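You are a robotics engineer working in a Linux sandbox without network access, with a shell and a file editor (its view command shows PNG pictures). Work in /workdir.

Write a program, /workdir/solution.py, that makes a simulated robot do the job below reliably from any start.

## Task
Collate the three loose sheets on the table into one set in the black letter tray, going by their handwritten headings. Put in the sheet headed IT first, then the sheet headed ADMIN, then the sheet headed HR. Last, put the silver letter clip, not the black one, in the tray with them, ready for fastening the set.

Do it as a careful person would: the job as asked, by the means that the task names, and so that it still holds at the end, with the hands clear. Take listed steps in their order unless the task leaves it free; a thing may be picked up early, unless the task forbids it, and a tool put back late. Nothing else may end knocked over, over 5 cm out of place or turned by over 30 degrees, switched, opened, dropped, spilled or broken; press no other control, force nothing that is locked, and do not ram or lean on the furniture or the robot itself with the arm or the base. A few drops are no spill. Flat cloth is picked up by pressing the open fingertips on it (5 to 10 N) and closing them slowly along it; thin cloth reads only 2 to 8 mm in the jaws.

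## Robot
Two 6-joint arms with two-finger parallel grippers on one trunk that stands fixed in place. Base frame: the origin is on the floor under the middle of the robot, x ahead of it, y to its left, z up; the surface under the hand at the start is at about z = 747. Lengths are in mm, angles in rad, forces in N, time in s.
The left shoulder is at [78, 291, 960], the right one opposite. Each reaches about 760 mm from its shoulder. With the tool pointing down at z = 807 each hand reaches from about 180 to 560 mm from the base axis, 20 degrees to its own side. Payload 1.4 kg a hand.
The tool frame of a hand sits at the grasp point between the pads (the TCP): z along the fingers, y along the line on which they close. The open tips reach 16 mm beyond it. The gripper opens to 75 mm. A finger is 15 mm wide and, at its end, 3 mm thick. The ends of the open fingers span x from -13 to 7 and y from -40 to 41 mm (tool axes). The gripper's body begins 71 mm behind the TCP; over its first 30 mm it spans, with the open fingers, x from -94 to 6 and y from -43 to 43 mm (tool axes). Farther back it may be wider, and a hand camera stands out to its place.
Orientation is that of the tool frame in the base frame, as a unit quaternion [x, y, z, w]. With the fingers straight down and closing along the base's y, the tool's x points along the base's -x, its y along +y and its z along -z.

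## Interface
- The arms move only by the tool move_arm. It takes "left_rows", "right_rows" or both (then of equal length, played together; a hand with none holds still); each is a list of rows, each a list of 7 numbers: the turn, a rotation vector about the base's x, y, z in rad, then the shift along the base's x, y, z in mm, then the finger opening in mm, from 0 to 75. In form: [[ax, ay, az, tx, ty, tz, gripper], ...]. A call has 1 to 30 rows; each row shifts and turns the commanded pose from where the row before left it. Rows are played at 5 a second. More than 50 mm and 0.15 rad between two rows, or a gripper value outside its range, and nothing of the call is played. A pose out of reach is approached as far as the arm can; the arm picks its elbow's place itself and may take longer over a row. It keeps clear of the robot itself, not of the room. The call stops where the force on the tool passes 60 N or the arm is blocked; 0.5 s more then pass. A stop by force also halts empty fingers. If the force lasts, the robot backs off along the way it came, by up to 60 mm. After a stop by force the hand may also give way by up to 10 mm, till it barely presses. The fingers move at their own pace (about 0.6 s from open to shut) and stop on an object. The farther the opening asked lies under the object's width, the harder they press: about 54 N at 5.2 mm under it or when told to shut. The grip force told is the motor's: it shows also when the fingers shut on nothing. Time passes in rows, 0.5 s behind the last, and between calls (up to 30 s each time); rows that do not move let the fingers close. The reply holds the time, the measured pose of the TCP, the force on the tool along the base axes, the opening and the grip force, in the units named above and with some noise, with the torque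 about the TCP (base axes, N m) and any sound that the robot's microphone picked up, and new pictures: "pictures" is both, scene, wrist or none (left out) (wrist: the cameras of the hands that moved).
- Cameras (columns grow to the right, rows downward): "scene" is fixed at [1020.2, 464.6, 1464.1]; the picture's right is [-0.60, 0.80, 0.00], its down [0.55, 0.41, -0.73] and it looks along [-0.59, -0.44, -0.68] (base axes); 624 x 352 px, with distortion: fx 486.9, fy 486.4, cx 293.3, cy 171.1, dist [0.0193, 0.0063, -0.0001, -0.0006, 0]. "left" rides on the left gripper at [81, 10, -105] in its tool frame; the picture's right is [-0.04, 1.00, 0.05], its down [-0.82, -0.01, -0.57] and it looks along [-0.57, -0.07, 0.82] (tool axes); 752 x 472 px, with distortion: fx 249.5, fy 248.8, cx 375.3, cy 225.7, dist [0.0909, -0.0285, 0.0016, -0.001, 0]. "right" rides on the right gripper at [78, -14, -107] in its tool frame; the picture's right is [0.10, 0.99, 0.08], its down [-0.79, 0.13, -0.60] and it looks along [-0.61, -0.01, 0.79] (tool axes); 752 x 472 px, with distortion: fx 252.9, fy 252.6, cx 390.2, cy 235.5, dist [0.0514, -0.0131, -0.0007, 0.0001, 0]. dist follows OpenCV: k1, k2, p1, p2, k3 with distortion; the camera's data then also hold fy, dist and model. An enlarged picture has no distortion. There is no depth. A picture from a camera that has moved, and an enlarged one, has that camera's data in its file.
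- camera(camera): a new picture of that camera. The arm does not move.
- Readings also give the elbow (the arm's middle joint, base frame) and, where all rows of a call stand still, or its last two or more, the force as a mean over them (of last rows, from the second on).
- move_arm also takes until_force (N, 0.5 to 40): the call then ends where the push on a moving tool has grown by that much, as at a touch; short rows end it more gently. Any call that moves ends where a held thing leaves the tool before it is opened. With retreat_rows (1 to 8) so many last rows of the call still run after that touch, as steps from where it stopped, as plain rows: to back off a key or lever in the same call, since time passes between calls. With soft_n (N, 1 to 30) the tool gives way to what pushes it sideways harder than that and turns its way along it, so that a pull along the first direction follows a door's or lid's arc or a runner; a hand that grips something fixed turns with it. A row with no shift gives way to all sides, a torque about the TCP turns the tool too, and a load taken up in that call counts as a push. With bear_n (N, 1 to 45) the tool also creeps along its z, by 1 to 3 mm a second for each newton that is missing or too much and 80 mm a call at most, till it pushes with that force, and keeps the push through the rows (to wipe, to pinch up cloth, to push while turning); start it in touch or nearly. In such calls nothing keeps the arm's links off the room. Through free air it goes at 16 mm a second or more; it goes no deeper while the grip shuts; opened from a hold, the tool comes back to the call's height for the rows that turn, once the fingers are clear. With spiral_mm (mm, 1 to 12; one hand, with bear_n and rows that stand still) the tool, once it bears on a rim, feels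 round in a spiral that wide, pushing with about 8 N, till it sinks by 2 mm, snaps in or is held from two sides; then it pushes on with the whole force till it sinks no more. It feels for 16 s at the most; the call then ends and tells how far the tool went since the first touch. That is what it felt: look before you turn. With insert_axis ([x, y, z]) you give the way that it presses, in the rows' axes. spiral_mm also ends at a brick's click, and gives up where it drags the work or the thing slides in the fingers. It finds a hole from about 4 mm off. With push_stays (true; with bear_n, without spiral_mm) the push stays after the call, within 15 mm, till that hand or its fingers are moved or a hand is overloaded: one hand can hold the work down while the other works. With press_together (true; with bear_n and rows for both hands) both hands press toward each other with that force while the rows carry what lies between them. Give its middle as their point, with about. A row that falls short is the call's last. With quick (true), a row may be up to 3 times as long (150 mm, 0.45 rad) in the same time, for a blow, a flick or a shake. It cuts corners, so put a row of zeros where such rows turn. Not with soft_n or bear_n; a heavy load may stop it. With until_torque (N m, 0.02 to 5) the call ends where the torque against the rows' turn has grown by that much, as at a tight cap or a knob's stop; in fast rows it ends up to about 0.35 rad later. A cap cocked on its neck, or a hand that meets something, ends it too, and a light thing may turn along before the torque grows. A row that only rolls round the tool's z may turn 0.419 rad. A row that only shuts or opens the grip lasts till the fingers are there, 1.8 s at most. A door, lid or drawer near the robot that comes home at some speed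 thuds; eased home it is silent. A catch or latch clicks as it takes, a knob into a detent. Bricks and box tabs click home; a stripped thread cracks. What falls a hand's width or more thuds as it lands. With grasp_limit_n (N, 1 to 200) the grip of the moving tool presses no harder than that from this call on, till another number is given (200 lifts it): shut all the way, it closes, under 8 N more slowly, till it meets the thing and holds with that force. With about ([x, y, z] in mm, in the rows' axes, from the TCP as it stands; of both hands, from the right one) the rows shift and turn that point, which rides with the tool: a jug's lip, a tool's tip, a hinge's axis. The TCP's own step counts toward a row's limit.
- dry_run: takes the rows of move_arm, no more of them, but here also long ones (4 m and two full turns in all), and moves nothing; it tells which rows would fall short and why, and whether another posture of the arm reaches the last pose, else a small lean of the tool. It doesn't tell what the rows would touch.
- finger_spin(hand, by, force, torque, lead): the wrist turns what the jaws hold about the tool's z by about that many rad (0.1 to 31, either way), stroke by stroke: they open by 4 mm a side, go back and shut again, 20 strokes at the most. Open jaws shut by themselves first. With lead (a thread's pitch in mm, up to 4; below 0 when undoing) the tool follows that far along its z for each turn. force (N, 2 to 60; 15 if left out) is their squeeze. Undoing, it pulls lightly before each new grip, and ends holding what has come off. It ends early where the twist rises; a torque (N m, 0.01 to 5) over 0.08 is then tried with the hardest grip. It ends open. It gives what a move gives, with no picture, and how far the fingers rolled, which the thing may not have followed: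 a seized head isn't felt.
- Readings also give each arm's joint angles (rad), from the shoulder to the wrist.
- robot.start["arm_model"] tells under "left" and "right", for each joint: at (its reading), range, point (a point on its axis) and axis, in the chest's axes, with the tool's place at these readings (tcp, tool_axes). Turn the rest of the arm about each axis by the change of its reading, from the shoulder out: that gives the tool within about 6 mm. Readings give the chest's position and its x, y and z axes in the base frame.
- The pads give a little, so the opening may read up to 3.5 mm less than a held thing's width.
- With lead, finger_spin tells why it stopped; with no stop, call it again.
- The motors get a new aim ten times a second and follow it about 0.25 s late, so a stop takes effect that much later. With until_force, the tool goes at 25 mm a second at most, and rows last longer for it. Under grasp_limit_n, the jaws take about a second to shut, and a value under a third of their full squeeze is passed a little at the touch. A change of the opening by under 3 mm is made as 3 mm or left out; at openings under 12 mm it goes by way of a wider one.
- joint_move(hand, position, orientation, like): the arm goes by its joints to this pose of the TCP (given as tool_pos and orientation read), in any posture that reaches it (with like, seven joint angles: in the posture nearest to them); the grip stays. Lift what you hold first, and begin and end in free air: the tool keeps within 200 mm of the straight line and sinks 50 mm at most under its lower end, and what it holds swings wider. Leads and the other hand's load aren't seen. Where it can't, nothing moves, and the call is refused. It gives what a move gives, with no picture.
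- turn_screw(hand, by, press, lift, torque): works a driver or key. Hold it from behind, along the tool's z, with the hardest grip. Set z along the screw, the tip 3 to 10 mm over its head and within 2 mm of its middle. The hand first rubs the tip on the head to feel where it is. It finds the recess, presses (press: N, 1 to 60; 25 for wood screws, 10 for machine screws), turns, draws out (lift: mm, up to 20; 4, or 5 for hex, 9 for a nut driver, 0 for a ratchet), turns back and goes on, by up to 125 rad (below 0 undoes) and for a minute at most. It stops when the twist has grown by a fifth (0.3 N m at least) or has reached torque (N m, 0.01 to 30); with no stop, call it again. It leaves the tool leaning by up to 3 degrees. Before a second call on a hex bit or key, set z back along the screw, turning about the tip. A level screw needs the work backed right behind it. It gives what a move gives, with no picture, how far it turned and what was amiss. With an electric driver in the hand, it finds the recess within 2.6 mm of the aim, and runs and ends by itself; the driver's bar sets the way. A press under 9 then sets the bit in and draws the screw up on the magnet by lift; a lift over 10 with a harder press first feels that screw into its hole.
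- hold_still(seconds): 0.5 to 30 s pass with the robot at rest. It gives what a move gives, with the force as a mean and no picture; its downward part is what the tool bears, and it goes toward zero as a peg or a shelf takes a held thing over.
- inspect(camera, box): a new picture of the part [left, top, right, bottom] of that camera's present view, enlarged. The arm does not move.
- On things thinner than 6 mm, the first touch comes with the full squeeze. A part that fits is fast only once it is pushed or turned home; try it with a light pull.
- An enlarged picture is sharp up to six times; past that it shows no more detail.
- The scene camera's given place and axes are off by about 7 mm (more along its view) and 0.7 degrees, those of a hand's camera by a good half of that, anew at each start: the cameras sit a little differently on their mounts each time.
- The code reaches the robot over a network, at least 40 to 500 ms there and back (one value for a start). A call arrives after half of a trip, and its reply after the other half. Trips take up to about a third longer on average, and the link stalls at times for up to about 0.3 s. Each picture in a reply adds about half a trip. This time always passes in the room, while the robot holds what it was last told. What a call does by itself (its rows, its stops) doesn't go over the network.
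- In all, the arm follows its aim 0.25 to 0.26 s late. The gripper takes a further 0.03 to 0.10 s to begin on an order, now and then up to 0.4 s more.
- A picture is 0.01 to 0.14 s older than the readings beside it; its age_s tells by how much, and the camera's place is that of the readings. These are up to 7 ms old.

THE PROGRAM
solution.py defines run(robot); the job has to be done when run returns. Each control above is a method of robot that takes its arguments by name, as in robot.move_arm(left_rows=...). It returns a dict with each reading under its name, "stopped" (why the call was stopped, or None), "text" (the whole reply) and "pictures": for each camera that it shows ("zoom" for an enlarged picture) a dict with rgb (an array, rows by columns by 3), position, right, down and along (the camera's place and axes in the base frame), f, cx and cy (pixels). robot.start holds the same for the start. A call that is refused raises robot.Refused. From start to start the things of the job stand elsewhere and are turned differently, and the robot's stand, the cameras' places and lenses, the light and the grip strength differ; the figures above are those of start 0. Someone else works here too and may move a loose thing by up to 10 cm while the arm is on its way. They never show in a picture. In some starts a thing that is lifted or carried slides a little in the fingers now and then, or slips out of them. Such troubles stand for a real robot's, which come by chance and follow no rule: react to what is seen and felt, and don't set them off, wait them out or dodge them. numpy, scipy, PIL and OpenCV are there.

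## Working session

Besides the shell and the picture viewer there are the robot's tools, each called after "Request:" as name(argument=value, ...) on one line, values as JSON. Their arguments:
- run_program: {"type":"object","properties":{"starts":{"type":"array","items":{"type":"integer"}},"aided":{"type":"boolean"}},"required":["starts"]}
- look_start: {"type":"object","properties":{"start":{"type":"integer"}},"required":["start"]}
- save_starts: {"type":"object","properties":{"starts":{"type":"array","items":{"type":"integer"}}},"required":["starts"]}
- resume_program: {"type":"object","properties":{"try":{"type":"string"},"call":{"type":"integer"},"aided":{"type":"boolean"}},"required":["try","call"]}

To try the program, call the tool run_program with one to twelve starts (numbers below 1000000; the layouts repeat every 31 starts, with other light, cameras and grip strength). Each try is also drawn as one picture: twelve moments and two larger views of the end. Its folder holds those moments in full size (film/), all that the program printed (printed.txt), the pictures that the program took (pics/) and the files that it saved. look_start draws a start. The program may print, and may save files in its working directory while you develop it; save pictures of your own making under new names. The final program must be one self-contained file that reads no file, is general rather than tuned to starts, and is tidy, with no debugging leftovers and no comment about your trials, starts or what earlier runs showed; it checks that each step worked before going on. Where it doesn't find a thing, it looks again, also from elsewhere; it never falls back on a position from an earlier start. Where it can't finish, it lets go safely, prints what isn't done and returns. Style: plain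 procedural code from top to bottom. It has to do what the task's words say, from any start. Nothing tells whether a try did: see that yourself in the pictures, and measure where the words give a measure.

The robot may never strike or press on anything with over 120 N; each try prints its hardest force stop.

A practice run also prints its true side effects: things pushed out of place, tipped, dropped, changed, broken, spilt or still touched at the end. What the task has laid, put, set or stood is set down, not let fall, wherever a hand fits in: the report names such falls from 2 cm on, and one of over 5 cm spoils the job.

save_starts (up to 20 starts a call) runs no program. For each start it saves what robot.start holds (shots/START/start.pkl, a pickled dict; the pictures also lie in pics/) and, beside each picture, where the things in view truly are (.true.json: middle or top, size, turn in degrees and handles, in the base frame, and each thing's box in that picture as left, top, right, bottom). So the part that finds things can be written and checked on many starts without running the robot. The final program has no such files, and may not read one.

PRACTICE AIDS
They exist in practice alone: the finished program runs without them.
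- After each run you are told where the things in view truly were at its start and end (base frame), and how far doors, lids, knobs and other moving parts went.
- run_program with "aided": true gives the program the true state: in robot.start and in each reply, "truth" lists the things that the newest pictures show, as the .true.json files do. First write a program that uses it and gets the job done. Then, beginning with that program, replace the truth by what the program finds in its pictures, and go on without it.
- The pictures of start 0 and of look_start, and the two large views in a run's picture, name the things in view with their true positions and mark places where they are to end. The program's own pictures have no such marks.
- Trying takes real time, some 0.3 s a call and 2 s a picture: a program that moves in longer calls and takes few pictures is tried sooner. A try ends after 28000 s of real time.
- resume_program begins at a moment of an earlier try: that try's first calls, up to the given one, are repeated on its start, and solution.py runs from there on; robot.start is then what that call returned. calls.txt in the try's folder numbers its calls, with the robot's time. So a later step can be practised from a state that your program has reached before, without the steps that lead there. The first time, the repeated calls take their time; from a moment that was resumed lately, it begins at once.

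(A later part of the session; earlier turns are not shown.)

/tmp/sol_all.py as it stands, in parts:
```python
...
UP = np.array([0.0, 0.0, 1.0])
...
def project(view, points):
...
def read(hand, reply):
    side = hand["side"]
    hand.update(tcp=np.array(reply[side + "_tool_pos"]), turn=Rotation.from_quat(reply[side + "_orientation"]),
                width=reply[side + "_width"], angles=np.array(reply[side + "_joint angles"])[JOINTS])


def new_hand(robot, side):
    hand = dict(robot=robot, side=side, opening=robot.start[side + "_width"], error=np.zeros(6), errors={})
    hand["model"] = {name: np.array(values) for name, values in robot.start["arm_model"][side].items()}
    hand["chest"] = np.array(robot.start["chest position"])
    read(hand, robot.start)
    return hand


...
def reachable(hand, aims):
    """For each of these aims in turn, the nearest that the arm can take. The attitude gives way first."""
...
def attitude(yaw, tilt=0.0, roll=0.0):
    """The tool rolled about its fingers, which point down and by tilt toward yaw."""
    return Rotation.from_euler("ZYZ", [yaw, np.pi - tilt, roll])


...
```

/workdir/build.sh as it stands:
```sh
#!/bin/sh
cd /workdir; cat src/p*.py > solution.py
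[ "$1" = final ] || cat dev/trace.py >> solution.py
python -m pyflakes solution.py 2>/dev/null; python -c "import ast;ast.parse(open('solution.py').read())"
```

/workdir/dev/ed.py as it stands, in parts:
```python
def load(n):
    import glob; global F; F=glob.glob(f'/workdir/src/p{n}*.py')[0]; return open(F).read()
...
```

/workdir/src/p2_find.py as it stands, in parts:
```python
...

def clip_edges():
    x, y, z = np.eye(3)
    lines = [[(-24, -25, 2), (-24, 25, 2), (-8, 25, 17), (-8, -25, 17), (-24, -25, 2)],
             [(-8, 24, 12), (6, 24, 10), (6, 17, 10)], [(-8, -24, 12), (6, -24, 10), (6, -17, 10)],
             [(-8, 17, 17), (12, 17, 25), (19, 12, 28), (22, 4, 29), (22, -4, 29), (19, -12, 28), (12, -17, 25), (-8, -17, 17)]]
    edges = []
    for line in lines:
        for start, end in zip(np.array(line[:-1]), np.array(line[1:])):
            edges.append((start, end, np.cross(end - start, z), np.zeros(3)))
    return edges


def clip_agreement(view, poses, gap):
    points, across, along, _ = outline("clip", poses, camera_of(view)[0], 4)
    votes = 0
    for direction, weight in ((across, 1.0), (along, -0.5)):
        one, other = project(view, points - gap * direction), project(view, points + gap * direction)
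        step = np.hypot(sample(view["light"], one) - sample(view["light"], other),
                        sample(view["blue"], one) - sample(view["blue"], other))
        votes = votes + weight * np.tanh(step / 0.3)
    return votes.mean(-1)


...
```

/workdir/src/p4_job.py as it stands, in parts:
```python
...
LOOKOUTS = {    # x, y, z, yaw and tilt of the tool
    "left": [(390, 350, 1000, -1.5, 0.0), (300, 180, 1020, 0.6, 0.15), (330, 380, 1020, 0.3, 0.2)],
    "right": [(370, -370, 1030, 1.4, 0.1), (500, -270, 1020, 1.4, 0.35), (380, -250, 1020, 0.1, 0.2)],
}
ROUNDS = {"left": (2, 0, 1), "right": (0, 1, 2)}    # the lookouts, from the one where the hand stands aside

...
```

View /workdir/v/a.png

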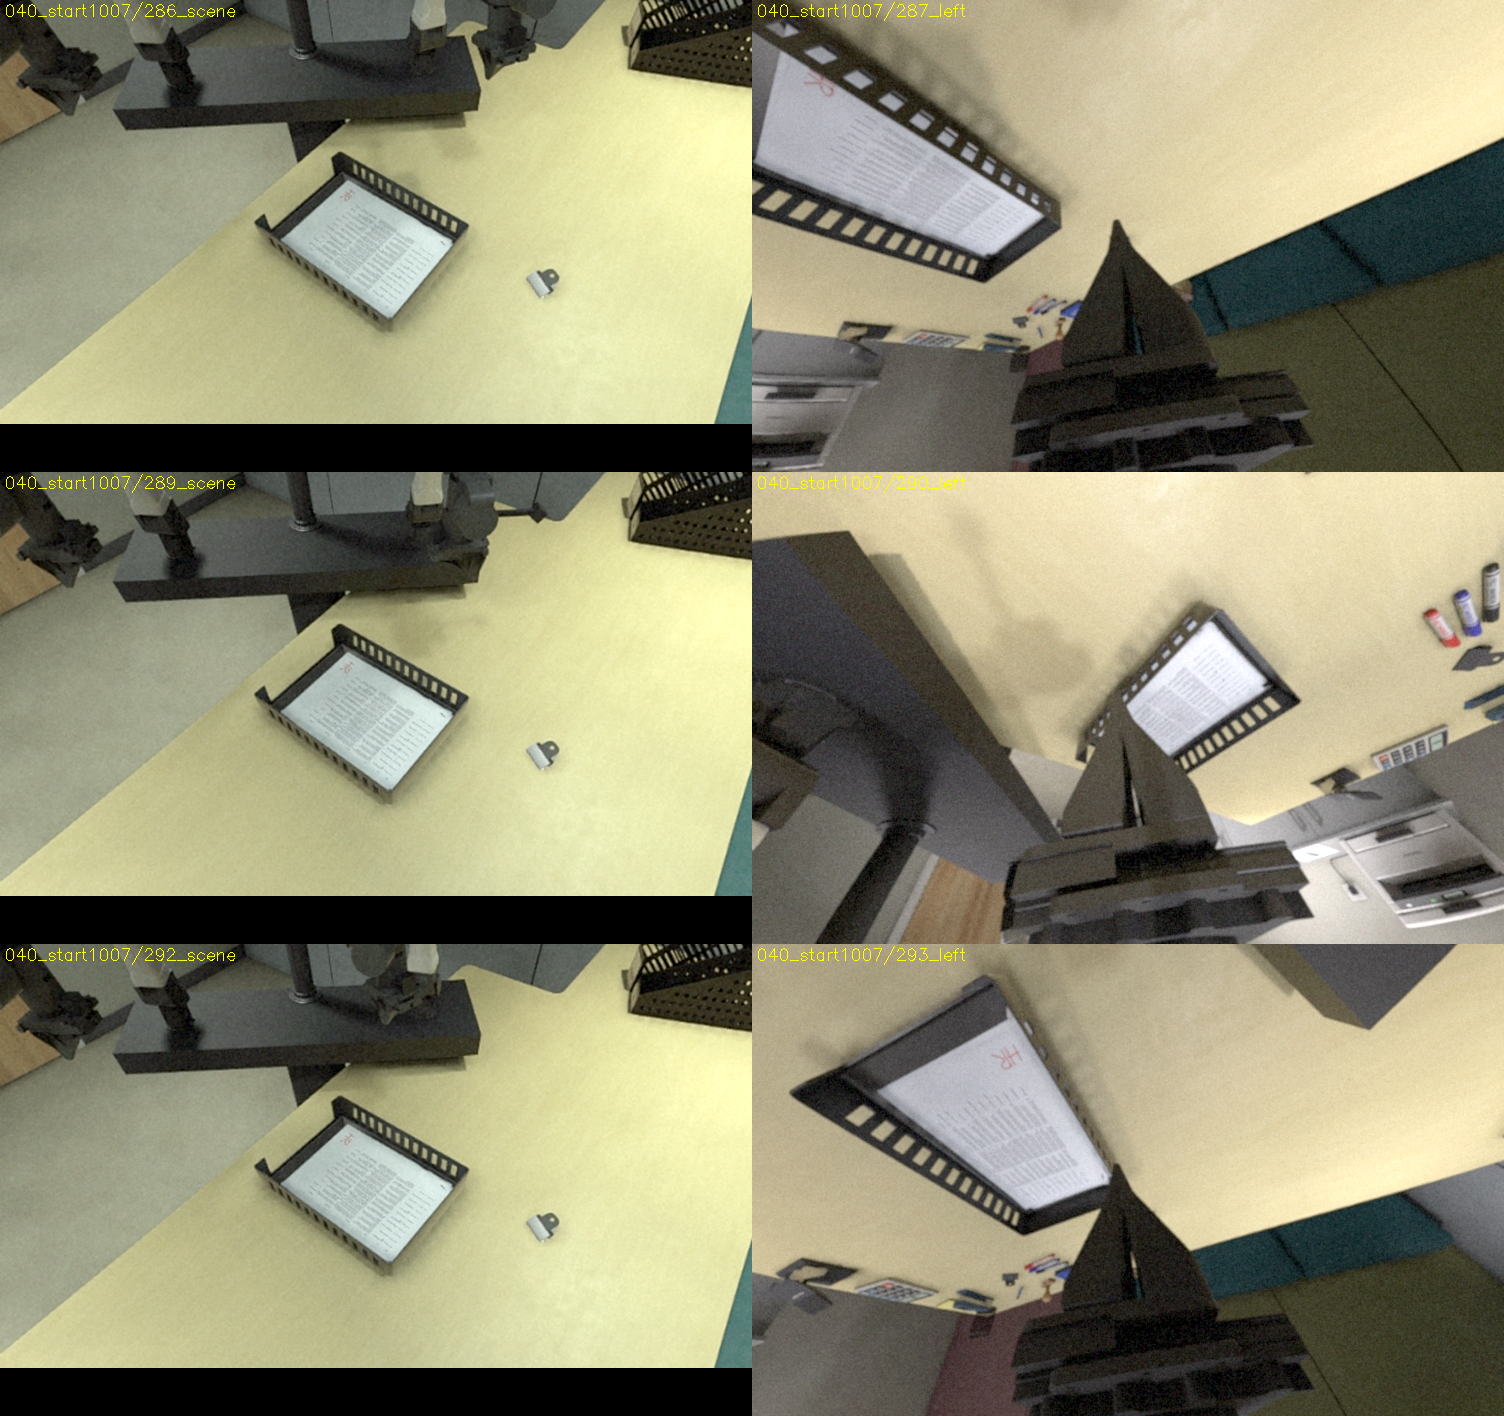

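```bash
cd /workdir && sed -n 1,120p src/p1_vision.py; cat dev/pv.py | head -60
```

```text
"""Collates three sheets in the letter tray by their headings and adds the silver clip."""
import itertools
from contextlib import suppress

import cv2
import numpy as np
from scipy.ndimage import map_coordinates
from scipy.optimize import least_squares
from scipy.spatial.transform import Rotation

HEADINGS = ("IT", "ADMIN", "HR")
UP = np.array([0.0, 0.0, 1.0])
SHEET = np.array([148.5, 105.0])        # half length and half width of A4
TRAY = np.array([158.5, 118.0, 57.0])   # half length, half width and height at scale 1
TABLE_HEIGHT = 750.0                    # roughly; the survey measures it
RANDOM = np.random.default_rng(0)


# ---------------------------------------------------------------- geometry
# A thing is a dict with its kind and its pose [x, y, z, yaw, scale]. Its own x runs
# along its length, away from the table's front edge, and its own y to the left.

def axes(yaw):
    """The level unit vectors ahead and to the left at this yaw."""
    return np.array([np.cos(yaw), np.sin(yaw), 0.0]), np.array([-np.sin(yaw), np.cos(yaw), 0.0])


def wrap(angle, period=2 * np.pi):
    return (angle + period / 2) % period - period / 2


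def to_base(pose, points):
    return np.asarray(points, float) @ np.array([*axes(pose[3]), UP]) + pose[:3]


def to_own(pose, points):
    return (np.asarray(points, float) - pose[:3]) @ np.array([*axes(pose[3]), UP]).T


def sample_edges(edges, spacing):
    """Points along edges (start, end, normal of one face, normal of the other face)."""
    rows = []
    for start, end, one, other in np.array(edges, float):
        length = np.linalg.norm(end - start)
        count = max(1, round(length / spacing))
        outward = (one + other) / np.linalg.norm(one + other)
        for i in range(count):
            rows.append([start + (end - start) * (i + 0.5) / count, outward, (end - start) / length, one, other])
    return np.array(rows)


def edges_of(kind):
    x, y, z = np.eye(3)
    if kind == "clip":
        return clip_edges()
    if kind == "table":
        return [(-700 * y, 200 * y, z - 0.01 * x, -z - 0.01 * x)]
    a, b = (SHEET if kind == "sheet" else TRAY[:2])[:, None] * np.array([x, y])
    sides = [(a - b, a + b, x), (b - a, b + a, y), (-b - a, -b + a, -y), (-a - b, -a + b, -x)]
    if kind == "sheet":
        return [(p, q, 0.01 * out + z, 0.01 * out - z) for p, q, out in sides]
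    top, lip, post, foot = TRAY[2] * z, 3 * x + 11 * z, 32 * y, 0.965
    edges = [(p + top, q + top, out, z) for p, q, out in sides[:3]]
    edges += [(p * foot, q * foot, out, -z) for p, q, out in sides]
    return edges + [(-a - b + post + lip, -a + b - post + lip, -x, z)]


def outline(kind, poses, eye, spacing):
    """For each pose: edge points, outward and lengthwise directions, and which are on the silhouette."""
    model = sample_edges(edges_of(kind), spacing)
    turns = Rotation.from_rotvec(poses[:, 3:4] * UP).as_matrix()
    points, outward, along, one, other = (model[:, i] @ turns.transpose(0, 2, 1) for i in range(5))
    points = points * poses[:, None, 4:] + poses[:, None, :3]
    sight = eye - points
    return points, outward, along, (sight * one).sum(-1) * (sight * other).sum(-1) < 0


# ---------------------------------------------------------------- pictures
# A view is a picture with its camera and with the hand's error: the turn about the TCP
# and the shift that lead from the pose that was read to the true one.

def ramp(value, zero, one):
    return np.clip((value - zero) / (one - zero), 0, 1)


def make_view(picture, tcp, error):
    """Sorts the pixels into table top, paper and dark, against the table's own colour."""
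    logs = np.log(cv2.GaussianBlur(picture["rgb"].astype(np.float32), (0, 0), 1.2) + 4)
    light = logs[..., :2].mean(-1)
    blue = logs[..., 2] - light
    wood = light > np.percentile(light, 97) - 0.6
    wood &= blue < np.percentile(blue[wood], 5) + 0.14
    light, blue = light - np.median(light[wood]), blue - np.median(blue[wood])
    dark = ramp(light, -0.85, -1.25)
    table = ramp(blue, 0.17, 0.09) * (1 - dark)
    paper = ramp(blue, 0.21, 0.31) * (1 - dark)
    return dict(picture=picture, tcp=np.array(tcp), error=np.array(error, float), light=light, blue=blue,
                dark=dark, bright=1 - dark, dim=ramp(light, -0.15, -0.3) * (1 - dark), table=table, paper=paper)


def camera_of(view):
    """The camera's true place, and its axes as rows."""
    picture, turn = view["picture"], Rotation.from_rotvec(view["error"][:3])
    eye = turn.apply(picture["position"] - view["tcp"]) + view["tcp"] + view["error"][3:]
    return eye, turn.apply([picture["right"], picture["down"], picture["along"]])


def project(view, points):
    picture = view["picture"]
    eye, frame = camera_of(view)
    local = (points - eye) @ frame.T
    depth = np.maximum(local[..., 2], 1e-2)
    x, y = local[..., 0] / depth, local[..., 1] / depth
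    k1, k2, p1, p2, k3 = picture.get("dist", np.zeros(5))
    r2 = np.minimum(x * x + y * y, 4.0)
    radial = 1 + r2 * (k1 + r2 * (k2 + r2 * k3)) + np.clip(2 * (p2 * x + p1 * y), -0.1, 0.1)
    return np.stack([picture["f"] * (x * radial + p2 * r2) + picture["cx"],
                     picture.get("fy", picture["f"]) * (y * radial + p1 * r2) + picture["cy"]], -1)


import sys;sys.path[:0]=['/workdir/dev','/workdir/src']
import pickle,json,time
from tab import truth
from d11 import load11
from geo import bright
from mont import mont
import numpy as np,cv2
np.set_printoptions(precision=1,suppress=True,linewidth=200)
def world(s):
    T=truth(s%31);t=[t for t in T if t['name']=='letter tray'][0];z=t['foot_top_z'][0];ty=np.radians(t['yaw']+90)
    tray=dict(kind='tray',pose=np.array([*t['centre'][:2],z,ty,t['size'][0]/236]))
    S=[]
    for d in sorted([t for t in T if t['name']=='document'],key=lambda t:t['centre'][0]):
        c=np.array(d['own_corners']);b=c[3]-c[0]+c[2]-c[1];S.append(dict(kind='sheet',pose=np.array([*c.mean(0)[:2],z,np.arctan2(b[1],b[0]),1])))
    table=dict(kind='table',pose=np.array([t['centre'][0]-278.6*np.cos(ty),t['centre'][1]-278.6*np.sin(ty),z,ty,1]))
    k=[t for t in T if t['name']=='letter clip' and t['centre'][0]<800][0]
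    return tray,S,table,dict(kind='clip',pose=np.array([*k['centre'][:2],z,np.radians(k['yaw']),1]))
def draw(V,view,things):
    im=bright(view['picture'])
    for t in things:
        P,_,_,seen=V.outline(t['kind'],t['pose'][None],V.camera_of(view)[0],8);uv=V.project(view,P[0]);f=V.match_edges(view,t,3)[0]
        for i in np.flatnonzero(seen[0]):
            if abs(uv[i]).max()<2000: cv2.circle(im,tuple(np.int32(uv[i]*4)),5,(0,160,0) if i in f else (0,0,255),-1,cv2.LINE_AA,2)
    return im
def err(e): return '(%.1f %.1f %.1f|%d %d %d)'%(*np.degrees(e[:3]),*np.round(e[3:]))
```

```bash
cd /workdir && cat > dev/t_clippos.py <<'E'
import json,glob,numpy as np,os
R=[]
for d in sorted(glob.glob('shots/*'),key=lambda s:int(s.split('/')[1])):
    got=None
    for f in glob.glob(d+'/pics/*.true.json')+glob.glob(d+'/*.true.json'):
        T=json.load(open(f)); T=T if isinstance(T,list) else T.get('things',T)
        for t in T:
            if t['name']=='letter clip' and t['centre'][0]<900: got=t
    if got: R.append((int(d.split('/')[1]),*got['centre'][:2],got['yaw']))
R=np.array(R); d=np.hypot(R[:,1]-60,R[:,2]-300); b=np.arctan2(R[:,2]-300,R[:,1]-60)
print(len(R)); print('x',np.percentile(R[:,1],[0,5,50,95,100])); print('y',np.percentile(R[:,2],[0,5,50,95,100])); print('d',np.percentile(d,[0,5,50,75,95,100])); print('b',np.percentile(b,[0,5,50,95,100]))
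for i in np.argsort(-d)[:12]: print(int(R[i,0]),int(R[i,0])%31,R[i,1:],round(d[i]))
E
python dev/t_clippos.py; cat src/p5_sheets.py
```

```text
120
x [364. 367. 499. 571. 637.]
y [319. 353. 407. 502. 541.]
d [351.77407522 367.4955782  450.69390943 484.02169373 525.19133475
 581.59951857]
b [0.03981124 0.11065722 0.27733534 0.52725595 0.58196494]
19 19 [637. 373. 162.] 582
329 19 [637. 373. 162.] 582
360 19 [637. 373. 162.] 582
13 13 [536. 541. 164.] 534
323 13 [536. 541. 164.] 534
354 13 [536. 541. 164.] 534
325 15 [554. 477.  35.] 525
15 15 [554. 477.  35.] 525
356 15 [554. 477.  35.] 525
307 28 [549. 477.  76.] 520
369 28 [549. 477.  76.] 520
338 28 [549. 477.  76.] 520


# ---------------------------------------------------------------- the sheets
# A flat sheet cannot be pinched from above without a crease, so it is taken by its faces: on the right
# at the table's edge, and on the left, where the robot's beam bars the edge, at a corner that curls up.

OVERHANG = 56       # of a sheet beyond the table's edge, for the grip there


def from_left(yaw, tilt):
    return attitude(yaw - np.pi / 2, tilt, -np.pi / 2)


def from_front(yaw, tilt):
    return attitude(yaw, tilt, np.pi / 2)


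def scoop(hand, world, sheet):
    """Slides the lower finger along the table and under the sheet's far left corner, grips it and returns it."""
    def beside(height):
        point = to_base(sheet["pose"], [SHEET[0] - 10, SHEET[1] + 25, height])
        return tip_at(point, from_left(sheet["pose"][3], 1.05), 30)

    take_posture(hand, "scoop")
    move(hand, beside(150), beside(85), opening=30)
    sight(hand, world, sheet)
    move(hand, beside(50))
    settle(hand, beside(14))
    touch_down(hand, 4)
    ahead, left = axes(sheet["pose"][3])
    nudge(hand, -(to_own(sheet["pose"], place_of(hand))[1] - to_own(sheet["pose"], beside(0)[0])[1] + 46) * left, pace=5)
    nudge(hand, -40 * ahead - 10 * left + 8 * UP, pace=5)
    grip(hand, 0)
    return sheet


def overhang_of(world, pose):
    return -to_own(world["table"]["pose"], to_base(pose, [-SHEET[0], 0, 0]))[0]


def far_left_corner(world, sheet):
    """In the tray's axes."""
    return to_own(world["tray"]["pose"], to_base(sheet["pose"], [*SHEET, 0]))


def caught(world, sheet):
    """Whether the sheet's corner is wedged against the tray's wall."""
    return all(abs(far_left_corner(world, sheet)[:2]) < TRAY[:2] * world["tray"]["pose"][4] + [0, 4])


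def stroke(hand, world, sheet):
    """Draws the sheet toward the table's edge with a fingertip, and returns it as it lies then.

    A free sheet is turned square on the way. A caught one is drawn by its left margin and straight
    along the tray, since its corner slides along the wall only under a pull that runs nearly that way.
    """
    table, tray, pose = world["table"]["pose"], world["tray"]["pose"], sheet["pose"]
    ahead, left = axes(table[3])

    def over(height):
        """Near the end, where no other sheet lies under it, until that end gets to the table's edge."""
        overhang = overhang_of(world, pose)
        inset = 34 if overhang < -50 else max(overhang, OVERHANG) + 38
        if caught(world, sheet):
            points = [to_base(pose, [inset + 30 * (overhang >= -50) - SHEET[0], SHEET[1] - 22, height])]
        else:
            points = [to_base(pose, [inset - SHEET[0], offset, height]) for offset in range(0, 70, 5)]
        point = next((point for point in points if bearing(hand, point)[0] < 680), points[-1])
        return point, from_front(bearing(hand, point)[1] + 0.45, max(tilt_for(hand, point) + 0.05, 0.55))

    take_posture(hand, "stroke")
    move(hand, tip_at(*over(150)), tip_at(*over(100)), opening=0)
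    sight(hand, world, sheet)
    settle(hand, tip_at(*over(16)), within=4)
    touch_down(hand, 16)
    point = over(0)[0]
    if caught(world, sheet):
        nudge(hand, 10 * left, pace=4)      # this eases the corner off the wall's inside
        way, turn = (overhang_of(world, pose) - OVERHANG) * ahead, 0
    else:
        lane = to_own(table, tray[:3])[1] - TRAY[1] * tray[4] - 45 - SHEET[1]
        goal = np.r_[to_base(table, [SHEET[0] - OVERHANG, lane, 0]), table[3]]
        way, turn = to_base(goal, to_own(pose, point)) - point, wrap(table[3] - pose[3])
    way += max(0, 28 - to_own(table, point + way)[0]) * ahead
    end = hand["tcp"] + way
    nudge(hand, way, yaw=turn)
    nudge(hand, (end - hand["tcp"]) @ ahead * ahead)
    press(hand, -16)
    nudge(hand, 20 * UP, pace=5)
    look_over(hand, world, 0)
    if not world["sheets"]["right"]:
        raise Setback("the sheet is lost from sight")
    return min(world["sheets"]["right"], key=lambda found: np.linalg.norm(found["pose"][:3] - pose[:3] - way))


def take_at_edge(hand, world, sheet):
    """Draws the sheet part way over the table's edge, grips it there, and returns it as it lies then."""
    def before(inset, height):
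        return to_base(sheet["pose"], [inset - SHEET[0], 0, height]), from_front(sheet["pose"][3], 1.15)

    for strokes in itertools.count():
        if -12 < overhang_of(world, sheet["pose"]) - OVERHANG < 25:
            break
        if strokes == 7:
            raise Setback("the sheet does not come to the table's edge")
        sheet = stroke(hand, world, sheet)
    take_posture(hand, "edge")
    move(hand, before(-53, 160), before(-53, 120), opening=70)
    sight(hand, world, sheet)
    move(hand, before(-38, 70))
    settle(hand, before(-28, -6))       # low enough for an end that droops
    move(hand, before(12, -6), pace=10)
    settle(hand, before(min(25, overhang_of(world, sheet["pose"]) - 25), 9), pace=10)
    grip(hand, 0)
    return sheet


def way_up(side, world, sheet, held):
    """The aims that peel a sheet off the table. On the right, its far left corner rises along the tray's wall."""
    if side == "left":
        return [(to_base(sheet["pose"], [held[0] + ahead, held[1], height]), from_left(sheet["pose"][3], 1.05))
                for ahead, height in ((25, 145), (45, 285))]
    tray, corner = world["tray"]["pose"], far_left_corner(world, sheet)
    skew = wrap(sheet["pose"][3] - tray[3])
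    aims = [(to_base(sheet["pose"], [held[0] + 28, held[1], 110]), from_front(tray[3] + skew, 1.15))]
    for back, height, share in ((170, 185, 0.7), (80, 255, 0.0), (80, 380, 0.0)):
        hanging = np.r_[to_base(tray, corner), tray[3] + share * skew]
        aims.append((to_base(hanging, [-back, held[1] - SHEET[1] + 10, height]), from_front(hanging[3], 1.2)))
    return aims


def way_in(side, tray, held):
    """The aims that drape a sheet into the tray. held: the grip's x and y on the sheet."""
    x, y = held
    if side == "left":      # the right edge goes down first
        lean, steps = from_left, [(x, 200, 370, 1.1), (30, -30, 370, 1.1), (30, -30, 280, 1.1), (50, 0, 200, 1.0),
                                  (x - 15, y - 35, 130, 0.9), (x, y, TRAY[2] * tray[4] + 10, 0.75)]
    else:                   # the far end goes down first
        lean, steps = from_front, [(-60, -120, 380, 1.25), (30, y, 370, 1.25), (30, y, 290, 1.25), (-20, y, 235, 1.25),
                                   (-80, y, 170, 1.25), (-130, y, 100, 1.15), (x - 25, y, 50, 1.05), (x + 6, y, 40, 1.0)]
    return [(to_base(tray, step[:3]), lean(tray[3] + 0.055 * (side == "left"), step[3])) for step in steps]


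def rehearse(hand, world):
    """Learns the hand's error in the posture in which it will lay the sheet down."""
    tray = world["tray"]["pose"]
    take_posture(hand, "tray")
    if hand["side"] == "left":
        move(hand, (to_base(tray, [70, 110, 200]), from_left(tray[3], 0.9)), opening=0)
    else:
        move(hand, (to_base(tray, [-190, 0, 170]), from_front(tray[3], 1.0)), opening=0)
    sight(hand, world)


def displaced(tray, place):
    return abs(corners_of(tray, TRAY) - corners_of(place, TRAY)).max() > 35


def put_tray_back(hand, world):
    """If a sheet has taken the tray along, slides it back to its place by its left wall."""
    def at_wall(pose, height):
        return to_base(pose, np.multiply([0, TRAY[1] - 2, TRAY[2]], pose[4]) + height * UP), attitude(pose[3], 0.2)

    tray, place = world["tray"]["pose"], world["tray_place"]
    if not displaced(tray, place):
        return
    take_posture(hand, "wall")
    move(hand, at_wall(tray, 130), opening=55)
    sight(hand, world)
    move(hand, at_wall(tray, 45))
    settle(hand, at_wall(tray, -14))
    grip(hand, 0)
    check_grip(hand, "tray")
    settle(hand, at_wall(place, -14), pace=8, within=4)
    tray[:] = place
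    grip(hand, 40)
    stand_aside(hand)
    refine([(watch(hand["robot"], world), [world["tray"]])], loosened([world["tray"]]))


def shows_filed(view, world):
    """Whether paper covers the middle of the tray's floor, and none hangs out of the tray."""
    tray, _, *sheets = landmarks(world)
    size = TRAY * tray["pose"][4]
    covered = flatten(view, np.float32(view["paper"]), tray["pose"], SHEET / 2, 4, 5).mean()
    spilt = without(view, [tray, *sheets])["paper"][region(view, corners_of(tray["pose"], size + 50, (0, size[2])))]
    return covered > 0.5 and spilt.sum() < 0.08 * region_of(view, tray).sum()


def check_filed(hand, world):
    """An arm may hide the tray, so the hand tries each of its lookouts."""
    for number in ROUNDS[hand["side"]]:
        go_to_lookout(hand, number)
        views = sight(hand, world)
        world["sheets"] = {side: find_sheets(views, world, side) for side in SHOULDER}
        if any(shows_filed(view, world) for view in views):
            return
    raise Setback("the sheet does not lie in the tray")


def file_sheet(hands, world, heading):
    put_tray_back(hands["left"], world)
    tray, left_at = world["tray"]["pose"], world["tray"]["pose"].copy()
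    hand, sheet = find_headed(hands, world, heading)
    side = hand["side"]
    stand_aside(hands["right" if side == "left" else "left"])
    if side == "left":
        clear_corner(hand, world, sheet)
    rehearse(hand, world)
    if displaced(tray, left_at):        # by someone else
        world["tray_place"] = tray.copy()
    sheet = (scoop if side == "left" else take_at_edge)(hand, world, sheet)
    check_grip(hand, "sheet")
    held = to_own(sheet["pose"], place_of(hand))[:2]
    move(hand, *way_up(side, world, sheet, held), pace=15)
    check_grip(hand, "sheet")
    world["sheets"][side] = [other for other in world["sheets"][side] if other is not sheet]
    watch(hand["robot"], world)
    if side == "right":
        put_tray_back(hands["left"], world)
    take_posture(hand, "tray")
    *way, last = way_in(side, tray, held)
    move(hand, *way, pace=15)
    settle(hand, last, pace=10)
    check_grip(hand, "sheet")
    nudge(hand, 6 * UP, pace=2, opening=20)
    nudge(hand, attitude_of(hand).apply([0, 0, -50]), pace=8)
    check_filed(hand, world)
```

```bash
cd /workdir && export OMP_NUM_THREADS=1 && cat > dev/t_cover.py <<'E'
import sys,pickle,json,cv2,numpy as np
sys.path.insert(0,'/workdir'); import solution as S
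from scipy.spatial.transform import Rotation as R
st=pickle.load(open('shots/325/start.pkl','rb'))
class Rb: start=st
hand=S.new_hand(Rb,'left'); pic=st['pictures']['left']
T=hand['turn']; loc=T.inv().apply(np.array(pic['position'])-hand['tcp']); fr=T.inv().apply([pic['right'],pic['down'],pic['along']])
def view_at(place,turn):
    f=turn.apply(fr); p=dict(pic,position=place+turn.apply(loc),right=f[0],down=f[1],along=f[2])
    return dict(picture=p,tcp=place,error=np.zeros(6),light=np.zeros((472,752)))
def mask(opening):
    m=np.zeros((472,752),np.uint8)
    if opening==0: cv2.fillPoly(m,[np.int32([(365,220),(310,345),(310,370),(265,375),(260,472),(560,472),(555,375),(465,370),(455,335)])],1)
    else:
        g=cv2.GaussianBlur(pic['rgb'].mean(-1).astype(np.float32),(0,0),2); d=np.uint8(g<0.3*np.percentile(g,90))
        cv2.imwrite('v/b.png',pic['rgb'][...,::-1])
        cv2.fillPoly(m,[np.int32([(298,220),(200,345),(200,375),(190,472),(620,472),(610,375),(570,335),(432,220),(480,370),(270,370)])],1)
    return m
L=[((330,380,1020,.3,.2),0),((390,350,1000,-1.5,0),0),((300,180,1020,.6,.15),0)]+eval(sys.argv[1] if len(sys.argv)>1 else '[]')
V=[]
for l,o in L:
    aim=(np.array(l[:3],float),S.attitude(*l[3:])); p,t=S.reachable(hand,[aim])[0]
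    print(l,np.round(p),round(np.degrees((t*aim[1].inv()).magnitude())))
    V.append((view_at(p,t),mask(o)))
print('     '+' '.join('%4d'%y for y in range(660,179,-30)))
for x in range(760,239,-30):
    row=[]
    for y in range(660,179,-30):
        best=None
        for i,(v,m) in enumerate(V):
            P=np.array([(x+a,y+b,760) for a in(-28,0,28) for b in(-28,0,28)],float);uv=S.project(v,P)
            if (uv>2).all() and (uv<[750,470]).all() and not m[uv[:,1].astype(int),uv[:,0].astype(int)].any():
                area=np.sqrt(cv2.contourArea(cv2.convexHull(np.float32(uv))))
                if best is None or area>best[1]: best=(i,area)
        row.append('   .' if best is None else '%s%3d'%('abcdefg'[best[0]],best[1]))
    print('%4d '%x+' '.join(row))
E
python dev/t_cover.py; python dev/t_cover.py '[((560,500,1000,-1.2,0),0)]'
```

```text
(330, 380, 1020, 0.3, 0.2) [ 330.  380. 1020.] 0
(390, 350, 1000, -1.5, 0) [ 390.  350. 1000.] 0
(300, 180, 1020, 0.6, 0.15) [ 300.  180. 1020.] 0
      660  630  600  570  540  510  480  450  420  390  360  330  300  270  240  210  180
 760    .    .    .    .    .    .    .    . b 48 b 45 b 42 b 39 b 37 b 34 b 32 b 30 b 29
 730 a 16    .    .    .    .    .    .    . b 49 b 46 b 42 b 40 b 37 b 35 b 32 b 31 b 29
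 700 a 17    .    .    .    .    .    .    . b 50 b 46 b 43 b 40 b 37 b 35 b 33 b 31 b 29
 670 a 18 a 18    .    .    .    .    .    . b 50 b 46 b 43 b 40 b 37 b 35 b 33 b 31 b 29
 640 a 19 a 19 a 19    .    .    .    .    . b 51 b 47 b 43 b 40 b 37 b 35 b 33 b 31 b 29
 610 a 20 a 20 a 20 a 21    .    .    . b 55 b 51 b 47 b 43 b 40 b 38 b 35 b 33 b 31 b 29
 580 a 21 a 21 a 22 a 22 a 22    .    . b 56 b 51 b 47 b 44 b 40 b 38 b 35 b 33 b 31 b 29
 550 a 22 a 22 a 23 a 23 a 24 a 24    . b 56 b 52 b 47 b 44 b 41 b 38 b 35 b 33 b 31 a 31
 520 a 23 a 24 a 24 a 25 a 25 a 26 c 20 b 57 b 52 b 48 b 44 b 41 b 38 b 35 b 33 a 33 a 34
 490 a 25 a 25 a 26 a 26 a 27 a 28 a 28 b 57 b 52 b 48 b 44 b 41 b 38 b 36 a 34 a 35 a 36
 460 a 27 a 27 a 28 a 28 a 29 a 30 a 30 b 58 b 53 b 48 b 45 b 41 b 38 a 36 a 37 a 38 a 40
 430 a 29 a 29 a 30 a 30 a 31 a 32 a 33 b 58 b 53 b 49 b 45 b 41 b 39 a 39 a 41 a 42 a 43
 400 a 31 a 31 a 32 a 33 a 34 a 34 a 35 b 58 b 53 b 49 b 45 b 42 a 42 a 43 a 45 a 46 a 48
 370 a 33 a 34 a 35 a 36 a 37 a 37 a 38 b 59 b 54 b 49 b 45 a 44 a 46 a 47 a 49 a 51 a 52
 340 a 36 a 37 a 38 a 39 a 40 a 41 a 42 b 60 b 54 b 50 a 47 a 49 a 51 a 53 a 54 a 56 a 58
 310 a 39 a 40 a 41 a 42 a 44 a 45 a 46 b 60 b 55 a 51 a 53 a 54 a 56 a 59 a 61 a 63 c 45
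 280 a 43 a 44 a 45 a 47 a 48 a 50 a 51 b 61 b 55 a 57 a 59 b 43 b 40 c 42 c 44 c 46 c 49
 250 a 47 a 48 a 50 a 52 a 53 a 55 c 32 b 61 b 56 b 51 b 47 b 44 c 43 c 45 c 47 c 50 c 53
(330, 380, 1020, 0.3, 0.2) [ 330.  380. 1020.] 0
(390, 350, 1000, -1.5, 0) [ 390.  350. 1000.] 0
(300, 180, 1020, 0.6, 0.15) [ 300.  180. 1020.] 0
(560, 500, 1000, -1.2, 0) [559. 500. 999.] 20
      660  630  600  570  540  510  480  450  420  390  360  330  300  270  240  210  180
 760 d 43 d 40 d 38 d 36 d 34 d 33 d 31 d 30 b 48 b 45 b 42 b 39 b 37 b 34 b 32 b 30 b 29
 730 d 45 d 43 d 40 d 38 d 36 d 34 d 32 d 31 b 49 b 46 b 42 b 40 b 37 b 35 b 32 b 31 b 29
 700 a 17 d 45 d 43 d 40 d 38 d 36 d 34 d 32 b 50 b 46 b 43 b 40 b 37 b 35 b 33 b 31 b 29
 670 a 18 d 48 d 45 d 43 d 40 d 38 d 36 d 34 b 50 b 46 b 43 b 40 b 37 b 35 b 33 b 31 b 29
 640 a 19 d 51 d 48 d 45 d 42 d 40 d 38 d 36 b 51 b 47 b 43 b 40 b 37 b 35 b 33 b 31 b 29
 610 a 20 d 55 d 51 d 48 d 45 d 42 d 40 b 55 b 51 b 47 b 43 b 40 b 38 b 35 b 33 b 31 b 29
 580 a 21 a 21 d 55 d 51 d 48 d 45 d 43 b 56 b 51 b 47 b 44 b 40 b 38 b 35 b 33 b 31 b 29
 550 a 22 a 22 d 59 d 55 d 51 d 48 d 45 b 56 b 52 b 47 b 44 b 41 b 38 b 35 b 33 b 31 a 31
 520 a 23 a 24 d 64 d 59 d 55 d 52 d 48 b 57 b 52 b 48 b 44 b 41 b 38 b 35 b 33 a 33 a 34
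 490 a 25 a 25 a 26 d 64 d 59 d 55 d 52 b 57 b 52 b 48 b 44 b 41 b 38 b 36 a 34 a 35 a 36
 460 a 27 a 27 a 28 d 69 d 64 d 59 d 55 b 58 b 53 b 48 b 45 b 41 d 39 d 37 a 37 a 38 a 40
 430 a 29 a 29 a 30 d 74 d 69 d 64 d 60 b 58 b 53 d 49 d 46 d 43 d 41 a 39 a 41 a 42 a 43
 400 a 31 a 31 a 32 d 80 d 74 d 69 d 64 d 60 d 56 d 52 d 49 d 46 d 44 a 43 a 45 a 46 a 48
 370 a 33 a 34 a 35 a 36 d 79 d 74 d 69 d 64 d 60 d 56 d 52 d 49 d 46 a 47 a 49 a 51 a 52
 340 a 36 a 37 a 38 a 39 a 40 a 41 a 42 b 60 d 63 d 59 d 56 d 52 a 51 a 53 a 54 a 56 a 58
 310 a 39 a 40 a 41 a 42 a 44 a 45 a 46 b 60 b 55 a 51 a 53 d 55 a 56 a 59 a 61 a 63 c 45
 280 a 43 a 44 a 45 a 47 a 48 a 50 a 51 b 61 b 55 a 57 a 59 b 43 b 40 c 42 c 44 c 46 c 49
 250 a 47 a 48 a 50 a 52 a 53 a 55 c 32 b 61 b 56 b 51 b 47 b 44 c 43 c 45 c 47 c 50 c 53
```

```bash
cd /workdir && export OMP_NUM_THREADS=1 && python dev/t_cover.py '[((400,530,1010,-1.0,0.0),0)]'; python - <<'E'
import json,glob,numpy as np
seen={}
for f in glob.glob('/workdir/shots/*/pics/*.true.json'):
    T=json.load(open(f)); T=T if isinstance(T,list) else T.get('things',T)
    for t in T:
        c=t.get('centre',t.get('top'))
        if c and 0<c[0]<950 and 450<c[1]<1000 and t['name'] not in('document','letter clip'):
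            seen.setdefault(t['name'],set()).add((int(f.split('/')[3])%31,*c[:2],t.get('foot_top_z',[0,0])[1],tuple(t.get('size',()))))
for k,v in seen.items(): print(k,len(v),sorted(v,key=lambda r:r[2])[:4])
E
```

```text
(330, 380, 1020, 0.3, 0.2) [ 330.  380. 1020.] 0
(390, 350, 1000, -1.5, 0) [ 390.  350. 1000.] 0
(300, 180, 1020, 0.6, 0.15) [ 300.  180. 1020.] 0
(400, 530, 1010, -1.0, 0.0) [ 400.  530. 1010.] 7
      660  630  600  570  540  510  480  450  420  390  360  330  300  270  240  210  180
 760 d 31 d 30 d 29 d 28 d 26 d 25 d 24 d 23 b 48 b 45 b 42 b 39 b 37 b 34 b 32 b 30 b 29
 730 d 33 d 31 d 30 d 29 d 27 d 26 d 25 d 24 b 49 b 46 b 42 b 40 b 37 b 35 b 32 b 31 b 29
 700 d 34 d 33 d 31 d 30 d 28 d 27 d 26 d 25 b 50 b 46 b 43 b 40 b 37 b 35 b 33 b 31 b 29
 670 d 36 d 34 d 32 d 31 d 29 d 28 d 27 d 26 b 50 b 46 b 43 b 40 b 37 b 35 b 33 b 31 b 29
 640 d 37 d 35 d 34 d 32 d 31 d 29 d 28 d 27 b 51 b 47 b 43 b 40 b 37 b 35 b 33 b 31 b 29
 610 d 39 d 37 d 35 d 33 d 32 d 30 d 29 b 55 b 51 b 47 b 43 b 40 b 38 b 35 b 33 b 31 b 29
 580 d 41 d 39 d 37 d 35 d 33 d 32 d 30 b 56 b 51 b 47 b 44 b 40 b 38 b 35 b 33 b 31 b 29
 550 d 43 d 41 d 38 d 36 d 35 d 33 d 32 b 56 b 52 b 47 b 44 b 41 b 38 b 35 b 33 b 31 a 31
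 520 d 45 d 43 d 40 d 38 d 36 d 35 d 33 b 57 b 52 b 48 b 44 b 41 b 38 b 35 b 33 a 33 a 34
 490 d 48 d 45 d 42 d 40 d 38 d 36 d 34 b 57 b 52 b 48 b 44 b 41 b 38 b 36 a 34 a 35 a 36
 460 d 50 d 47 d 45 d 42 d 40 d 38 d 36 b 58 b 53 b 48 b 45 b 41 b 38 a 36 a 37 a 38 a 40
 430 d 53 d 50 d 47 d 44 d 42 d 40 d 38 b 58 b 53 b 49 b 45 b 41 b 39 a 39 a 41 a 42 a 43
 400 a 31 d 53 d 50 d 47 d 44 d 42 d 40 b 58 b 53 b 49 b 45 b 42 a 42 a 43 a 45 a 46 a 48
 370 a 33 d 57 d 53 d 50 d 47 d 44 d 42 b 59 b 54 b 49 b 45 a 44 a 46 a 47 a 49 a 51 a 52
 340 a 36 a 37 d 56 d 53 d 50 d 47 d 44 b 60 b 54 b 50 a 47 a 49 a 51 a 53 a 54 a 56 a 58
 310 a 39 a 40 d 60 d 56 d 53 d 49 d 47 b 60 b 55 a 51 a 53 a 54 a 56 a 59 a 61 a 63 c 45
 280 a 43 a 44 a 45 d 60 d 56 d 52 a 51 b 61 b 55 a 57 a 59 b 43 b 40 c 42 c 44 c 46 c 49
 250 a 47 a 48 a 50 a 52 d 60 d 56 d 52 b 61 b 56 b 51 b 47 b 44 c 43 c 45 c 47 c 50 c 53
silver clip jaw 14 [(12, 449.0, 463.0, 0, ()), (15, 558.0, 471.0, 0, ()), (30, 369.0, 472.0, 0, ()), (28, 556.0, 475.0, 0, ())]
```

```bash
cd /workdir && export OMP_NUM_THREADS=1 && python dev/t_cover.py '[((400,530,980,-1.0,0.0),0),((420,530,970,-1.0,0.0),0),((390,520,990,-1.0,0.0),0),((390,520,990,-1.2,0.0),0),((430,530,950,-1.1,0.0),0)]' | head -8;  python dev/t_cover.py '[((410,520,980,-1.1,0.0),0)]'
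```

```text
(330, 380, 1020, 0.3, 0.2) [ 330.  380. 1020.] 0
(390, 350, 1000, -1.5, 0) [ 390.  350. 1000.] 0
(300, 180, 1020, 0.6, 0.15) [ 300.  180. 1020.] 0
(400, 530, 980, -1.0, 0.0) [400. 530. 980.] 2
(420, 530, 970, -1.0, 0.0) [420. 530. 970.] 2
(390, 520, 990, -1.0, 0.0) [390. 520. 990.] 3
(390, 520, 990, -1.2, 0.0) [390. 520. 990.] 2
(430, 530, 950, -1.1, 0.0) [430. 530. 950.] 0
(330, 380, 1020, 0.3, 0.2) [ 330.  380. 1020.] 0
(390, 350, 1000, -1.5, 0) [ 390.  350. 1000.] 0
(300, 180, 1020, 0.6, 0.15) [ 300.  180. 1020.] 0
(410, 520, 980, -1.1, 0.0) [410. 520. 980.] 2
      660  630  600  570  540  510  480  450  420  390  360  330  300  270  240  210  180
 760 d 40 d 38 d 36 d 34 d 32 d 30 d 29 d 27 b 48 b 45 b 42 b 39 b 37 b 34 b 32 b 30 b 29
 730 d 42 d 39 d 37 d 35 d 33 d 31 d 30 d 28 b 49 b 46 b 42 b 40 b 37 b 35 b 32 b 31 b 29
 700 d 44 d 41 d 38 d 36 d 34 d 32 d 31 d 29 b 50 b 46 b 43 b 40 b 37 b 35 b 33 b 31 b 29
 670 d 45 d 42 d 40 d 37 d 35 d 33 d 31 d 30 b 50 b 46 b 43 b 40 b 37 b 35 b 33 b 31 b 29
 640 d 47 d 44 d 41 d 39 d 36 d 34 d 32 d 31 b 51 b 47 b 43 b 40 b 37 b 35 b 33 b 31 b 29
 610 d 49 d 46 d 43 d 40 d 38 d 35 d 33 b 55 b 51 b 47 b 43 b 40 b 38 b 35 b 33 b 31 b 29
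 580 d 51 d 48 d 44 d 42 d 39 d 37 d 34 b 56 b 51 b 47 b 44 b 40 b 38 b 35 b 33 b 31 b 29
 550 d 54 d 50 d 46 d 43 d 40 d 38 d 36 b 56 b 52 b 47 b 44 b 41 b 38 b 35 b 33 b 31 a 31
 520 d 56 d 52 d 48 d 45 d 42 d 39 d 37 b 57 b 52 b 48 b 44 b 41 b 38 b 35 b 33 a 33 a 34
 490 a 25 d 54 d 50 d 47 d 43 d 41 d 38 b 57 b 52 b 48 b 44 b 41 b 38 b 36 a 34 a 35 a 36
 460 a 27 d 57 d 52 d 49 d 45 d 42 d 40 b 58 b 53 b 48 b 45 b 41 b 38 a 36 a 37 a 38 a 40
 430 a 29 d 59 d 55 d 51 d 47 d 44 d 41 b 58 b 53 b 49 b 45 b 41 b 39 a 39 a 41 a 42 a 43
 400 a 31 a 31 d 57 d 53 d 49 d 46 d 43 b 58 b 53 b 49 b 45 b 42 a 42 a 43 a 45 a 46 a 48
 370 a 33 a 34 d 60 d 56 d 52 d 48 d 45 b 59 b 54 b 49 b 45 a 44 a 46 a 47 a 49 a 51 a 52
 340 a 36 a 37 a 38 d 58 d 54 d 50 d 47 b 60 b 54 b 50 a 47 a 49 a 51 a 53 a 54 a 56 a 58
 310 a 39 a 40 a 41 d 61 d 57 d 52 d 49 b 60 b 55 a 51 a 53 a 54 a 56 a 59 a 61 a 63 c 45
 280 a 43 a 44 a 45 d 65 d 60 d 55 a 51 b 61 b 55 a 57 a 59 b 43 b 40 c 42 c 44 c 46 c 49
 250 a 47 a 48 a 50 a 52 d 63 d 58 d 54 b 61 b 56 b 51 b 47 b 44 c 43 c 45 c 47 c 50 c 53Traceback (most recent call last):
  File "/workdir/dev/t_cover.py", line 35, in <module>
    row.append('   .' if best is None else '%s%3d'%('abcdefg'[best[0]],best[1]))
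                                                    ~~~~~~~~~^^^^^^^^^
IndexError: string index out of range
```

```bash
cd /workdir && cat dev/ed.py && python - <<'E'
import re
p='src/p4_job.py'; s=open(p).read()
a='''    "left": [(390, 350, 1000, -1.5, 0.0), (300, 180, 1020, 0.6, 0.15), (330, 380, 1020, 0.3, 0.2)],
'''
b='''    "left": [(390, 350, 1000, -1.5, 0.0), (300, 180, 1020, 0.6, 0.15), (330, 380, 1020, 0.3, 0.2),
             (410, 520, 980, -1.1, 0.0)],
'''
assert a in s; s=s.replace(a,b)
a='ROUNDS = {"left": (2, 0, 1), "right": (0, 1, 2)}    #'
assert a in s; s=s.replace(a,'ROUNDS = {"left": (2, 0, 3, 1), "right": (0, 1, 2)}     #')
open(p,'w').write(s)
p='src/p2_find.py'; s=open(p).read()
a=s[s.index('def clip_edges():'):s.index('def clip_agreement')]
b='''def clip_edges():
    jaw = [(-24, -25, 2), (-24, 25, 2), (-8, 25, 17), (-8, -25, 17), (-24, -25, 2)]
    barrel_ends = [[(-8, 24 * side, 12), (6, 24 * side, 10), (6, 17 * side, 10)] for side in (1, -1)]
    handle = [(-8, 17, 17), (12, 17, 25), (19, 12, 28), (22, 4, 29)]
    handle += [(x, -y, z) for x, y, z in reversed(handle)]
    return [(start, end, np.cross(end - start, UP), np.zeros(3))
            for line in map(np.array, (jaw, *barrel_ends, handle)) for start, end in zip(line, line[1:])]


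'''
import numpy as np
g={'np':np,'UP':np.array([0,0,1.])}; exec(a,g); A=np.array(g['clip_edges'](),float); exec(b,g); B=np.array(g['clip_edges'](),float); assert (A==B).all()
open(p,'w').write(s.replace(a,b))
E
./build.sh; awk 'length>122{print FILENAME": "FNR": "length}' src/*.py
```

```text
def load(n):
    import glob; global F; F=glob.glob(f'/workdir/src/p{n}*.py')[0]; return open(F).read()
def save(p): open(F,'w').write(p)
def cut(p,a,b,new=''):
    i=p.index(a); return p[:i]+new+(p[p.index(b,i):] if b else '')
def rep(p,a,b):
    assert p.count(a)==1,(p.count(a),a); return p.replace(a,b)
src/p3_arm.py: 52: 124
```

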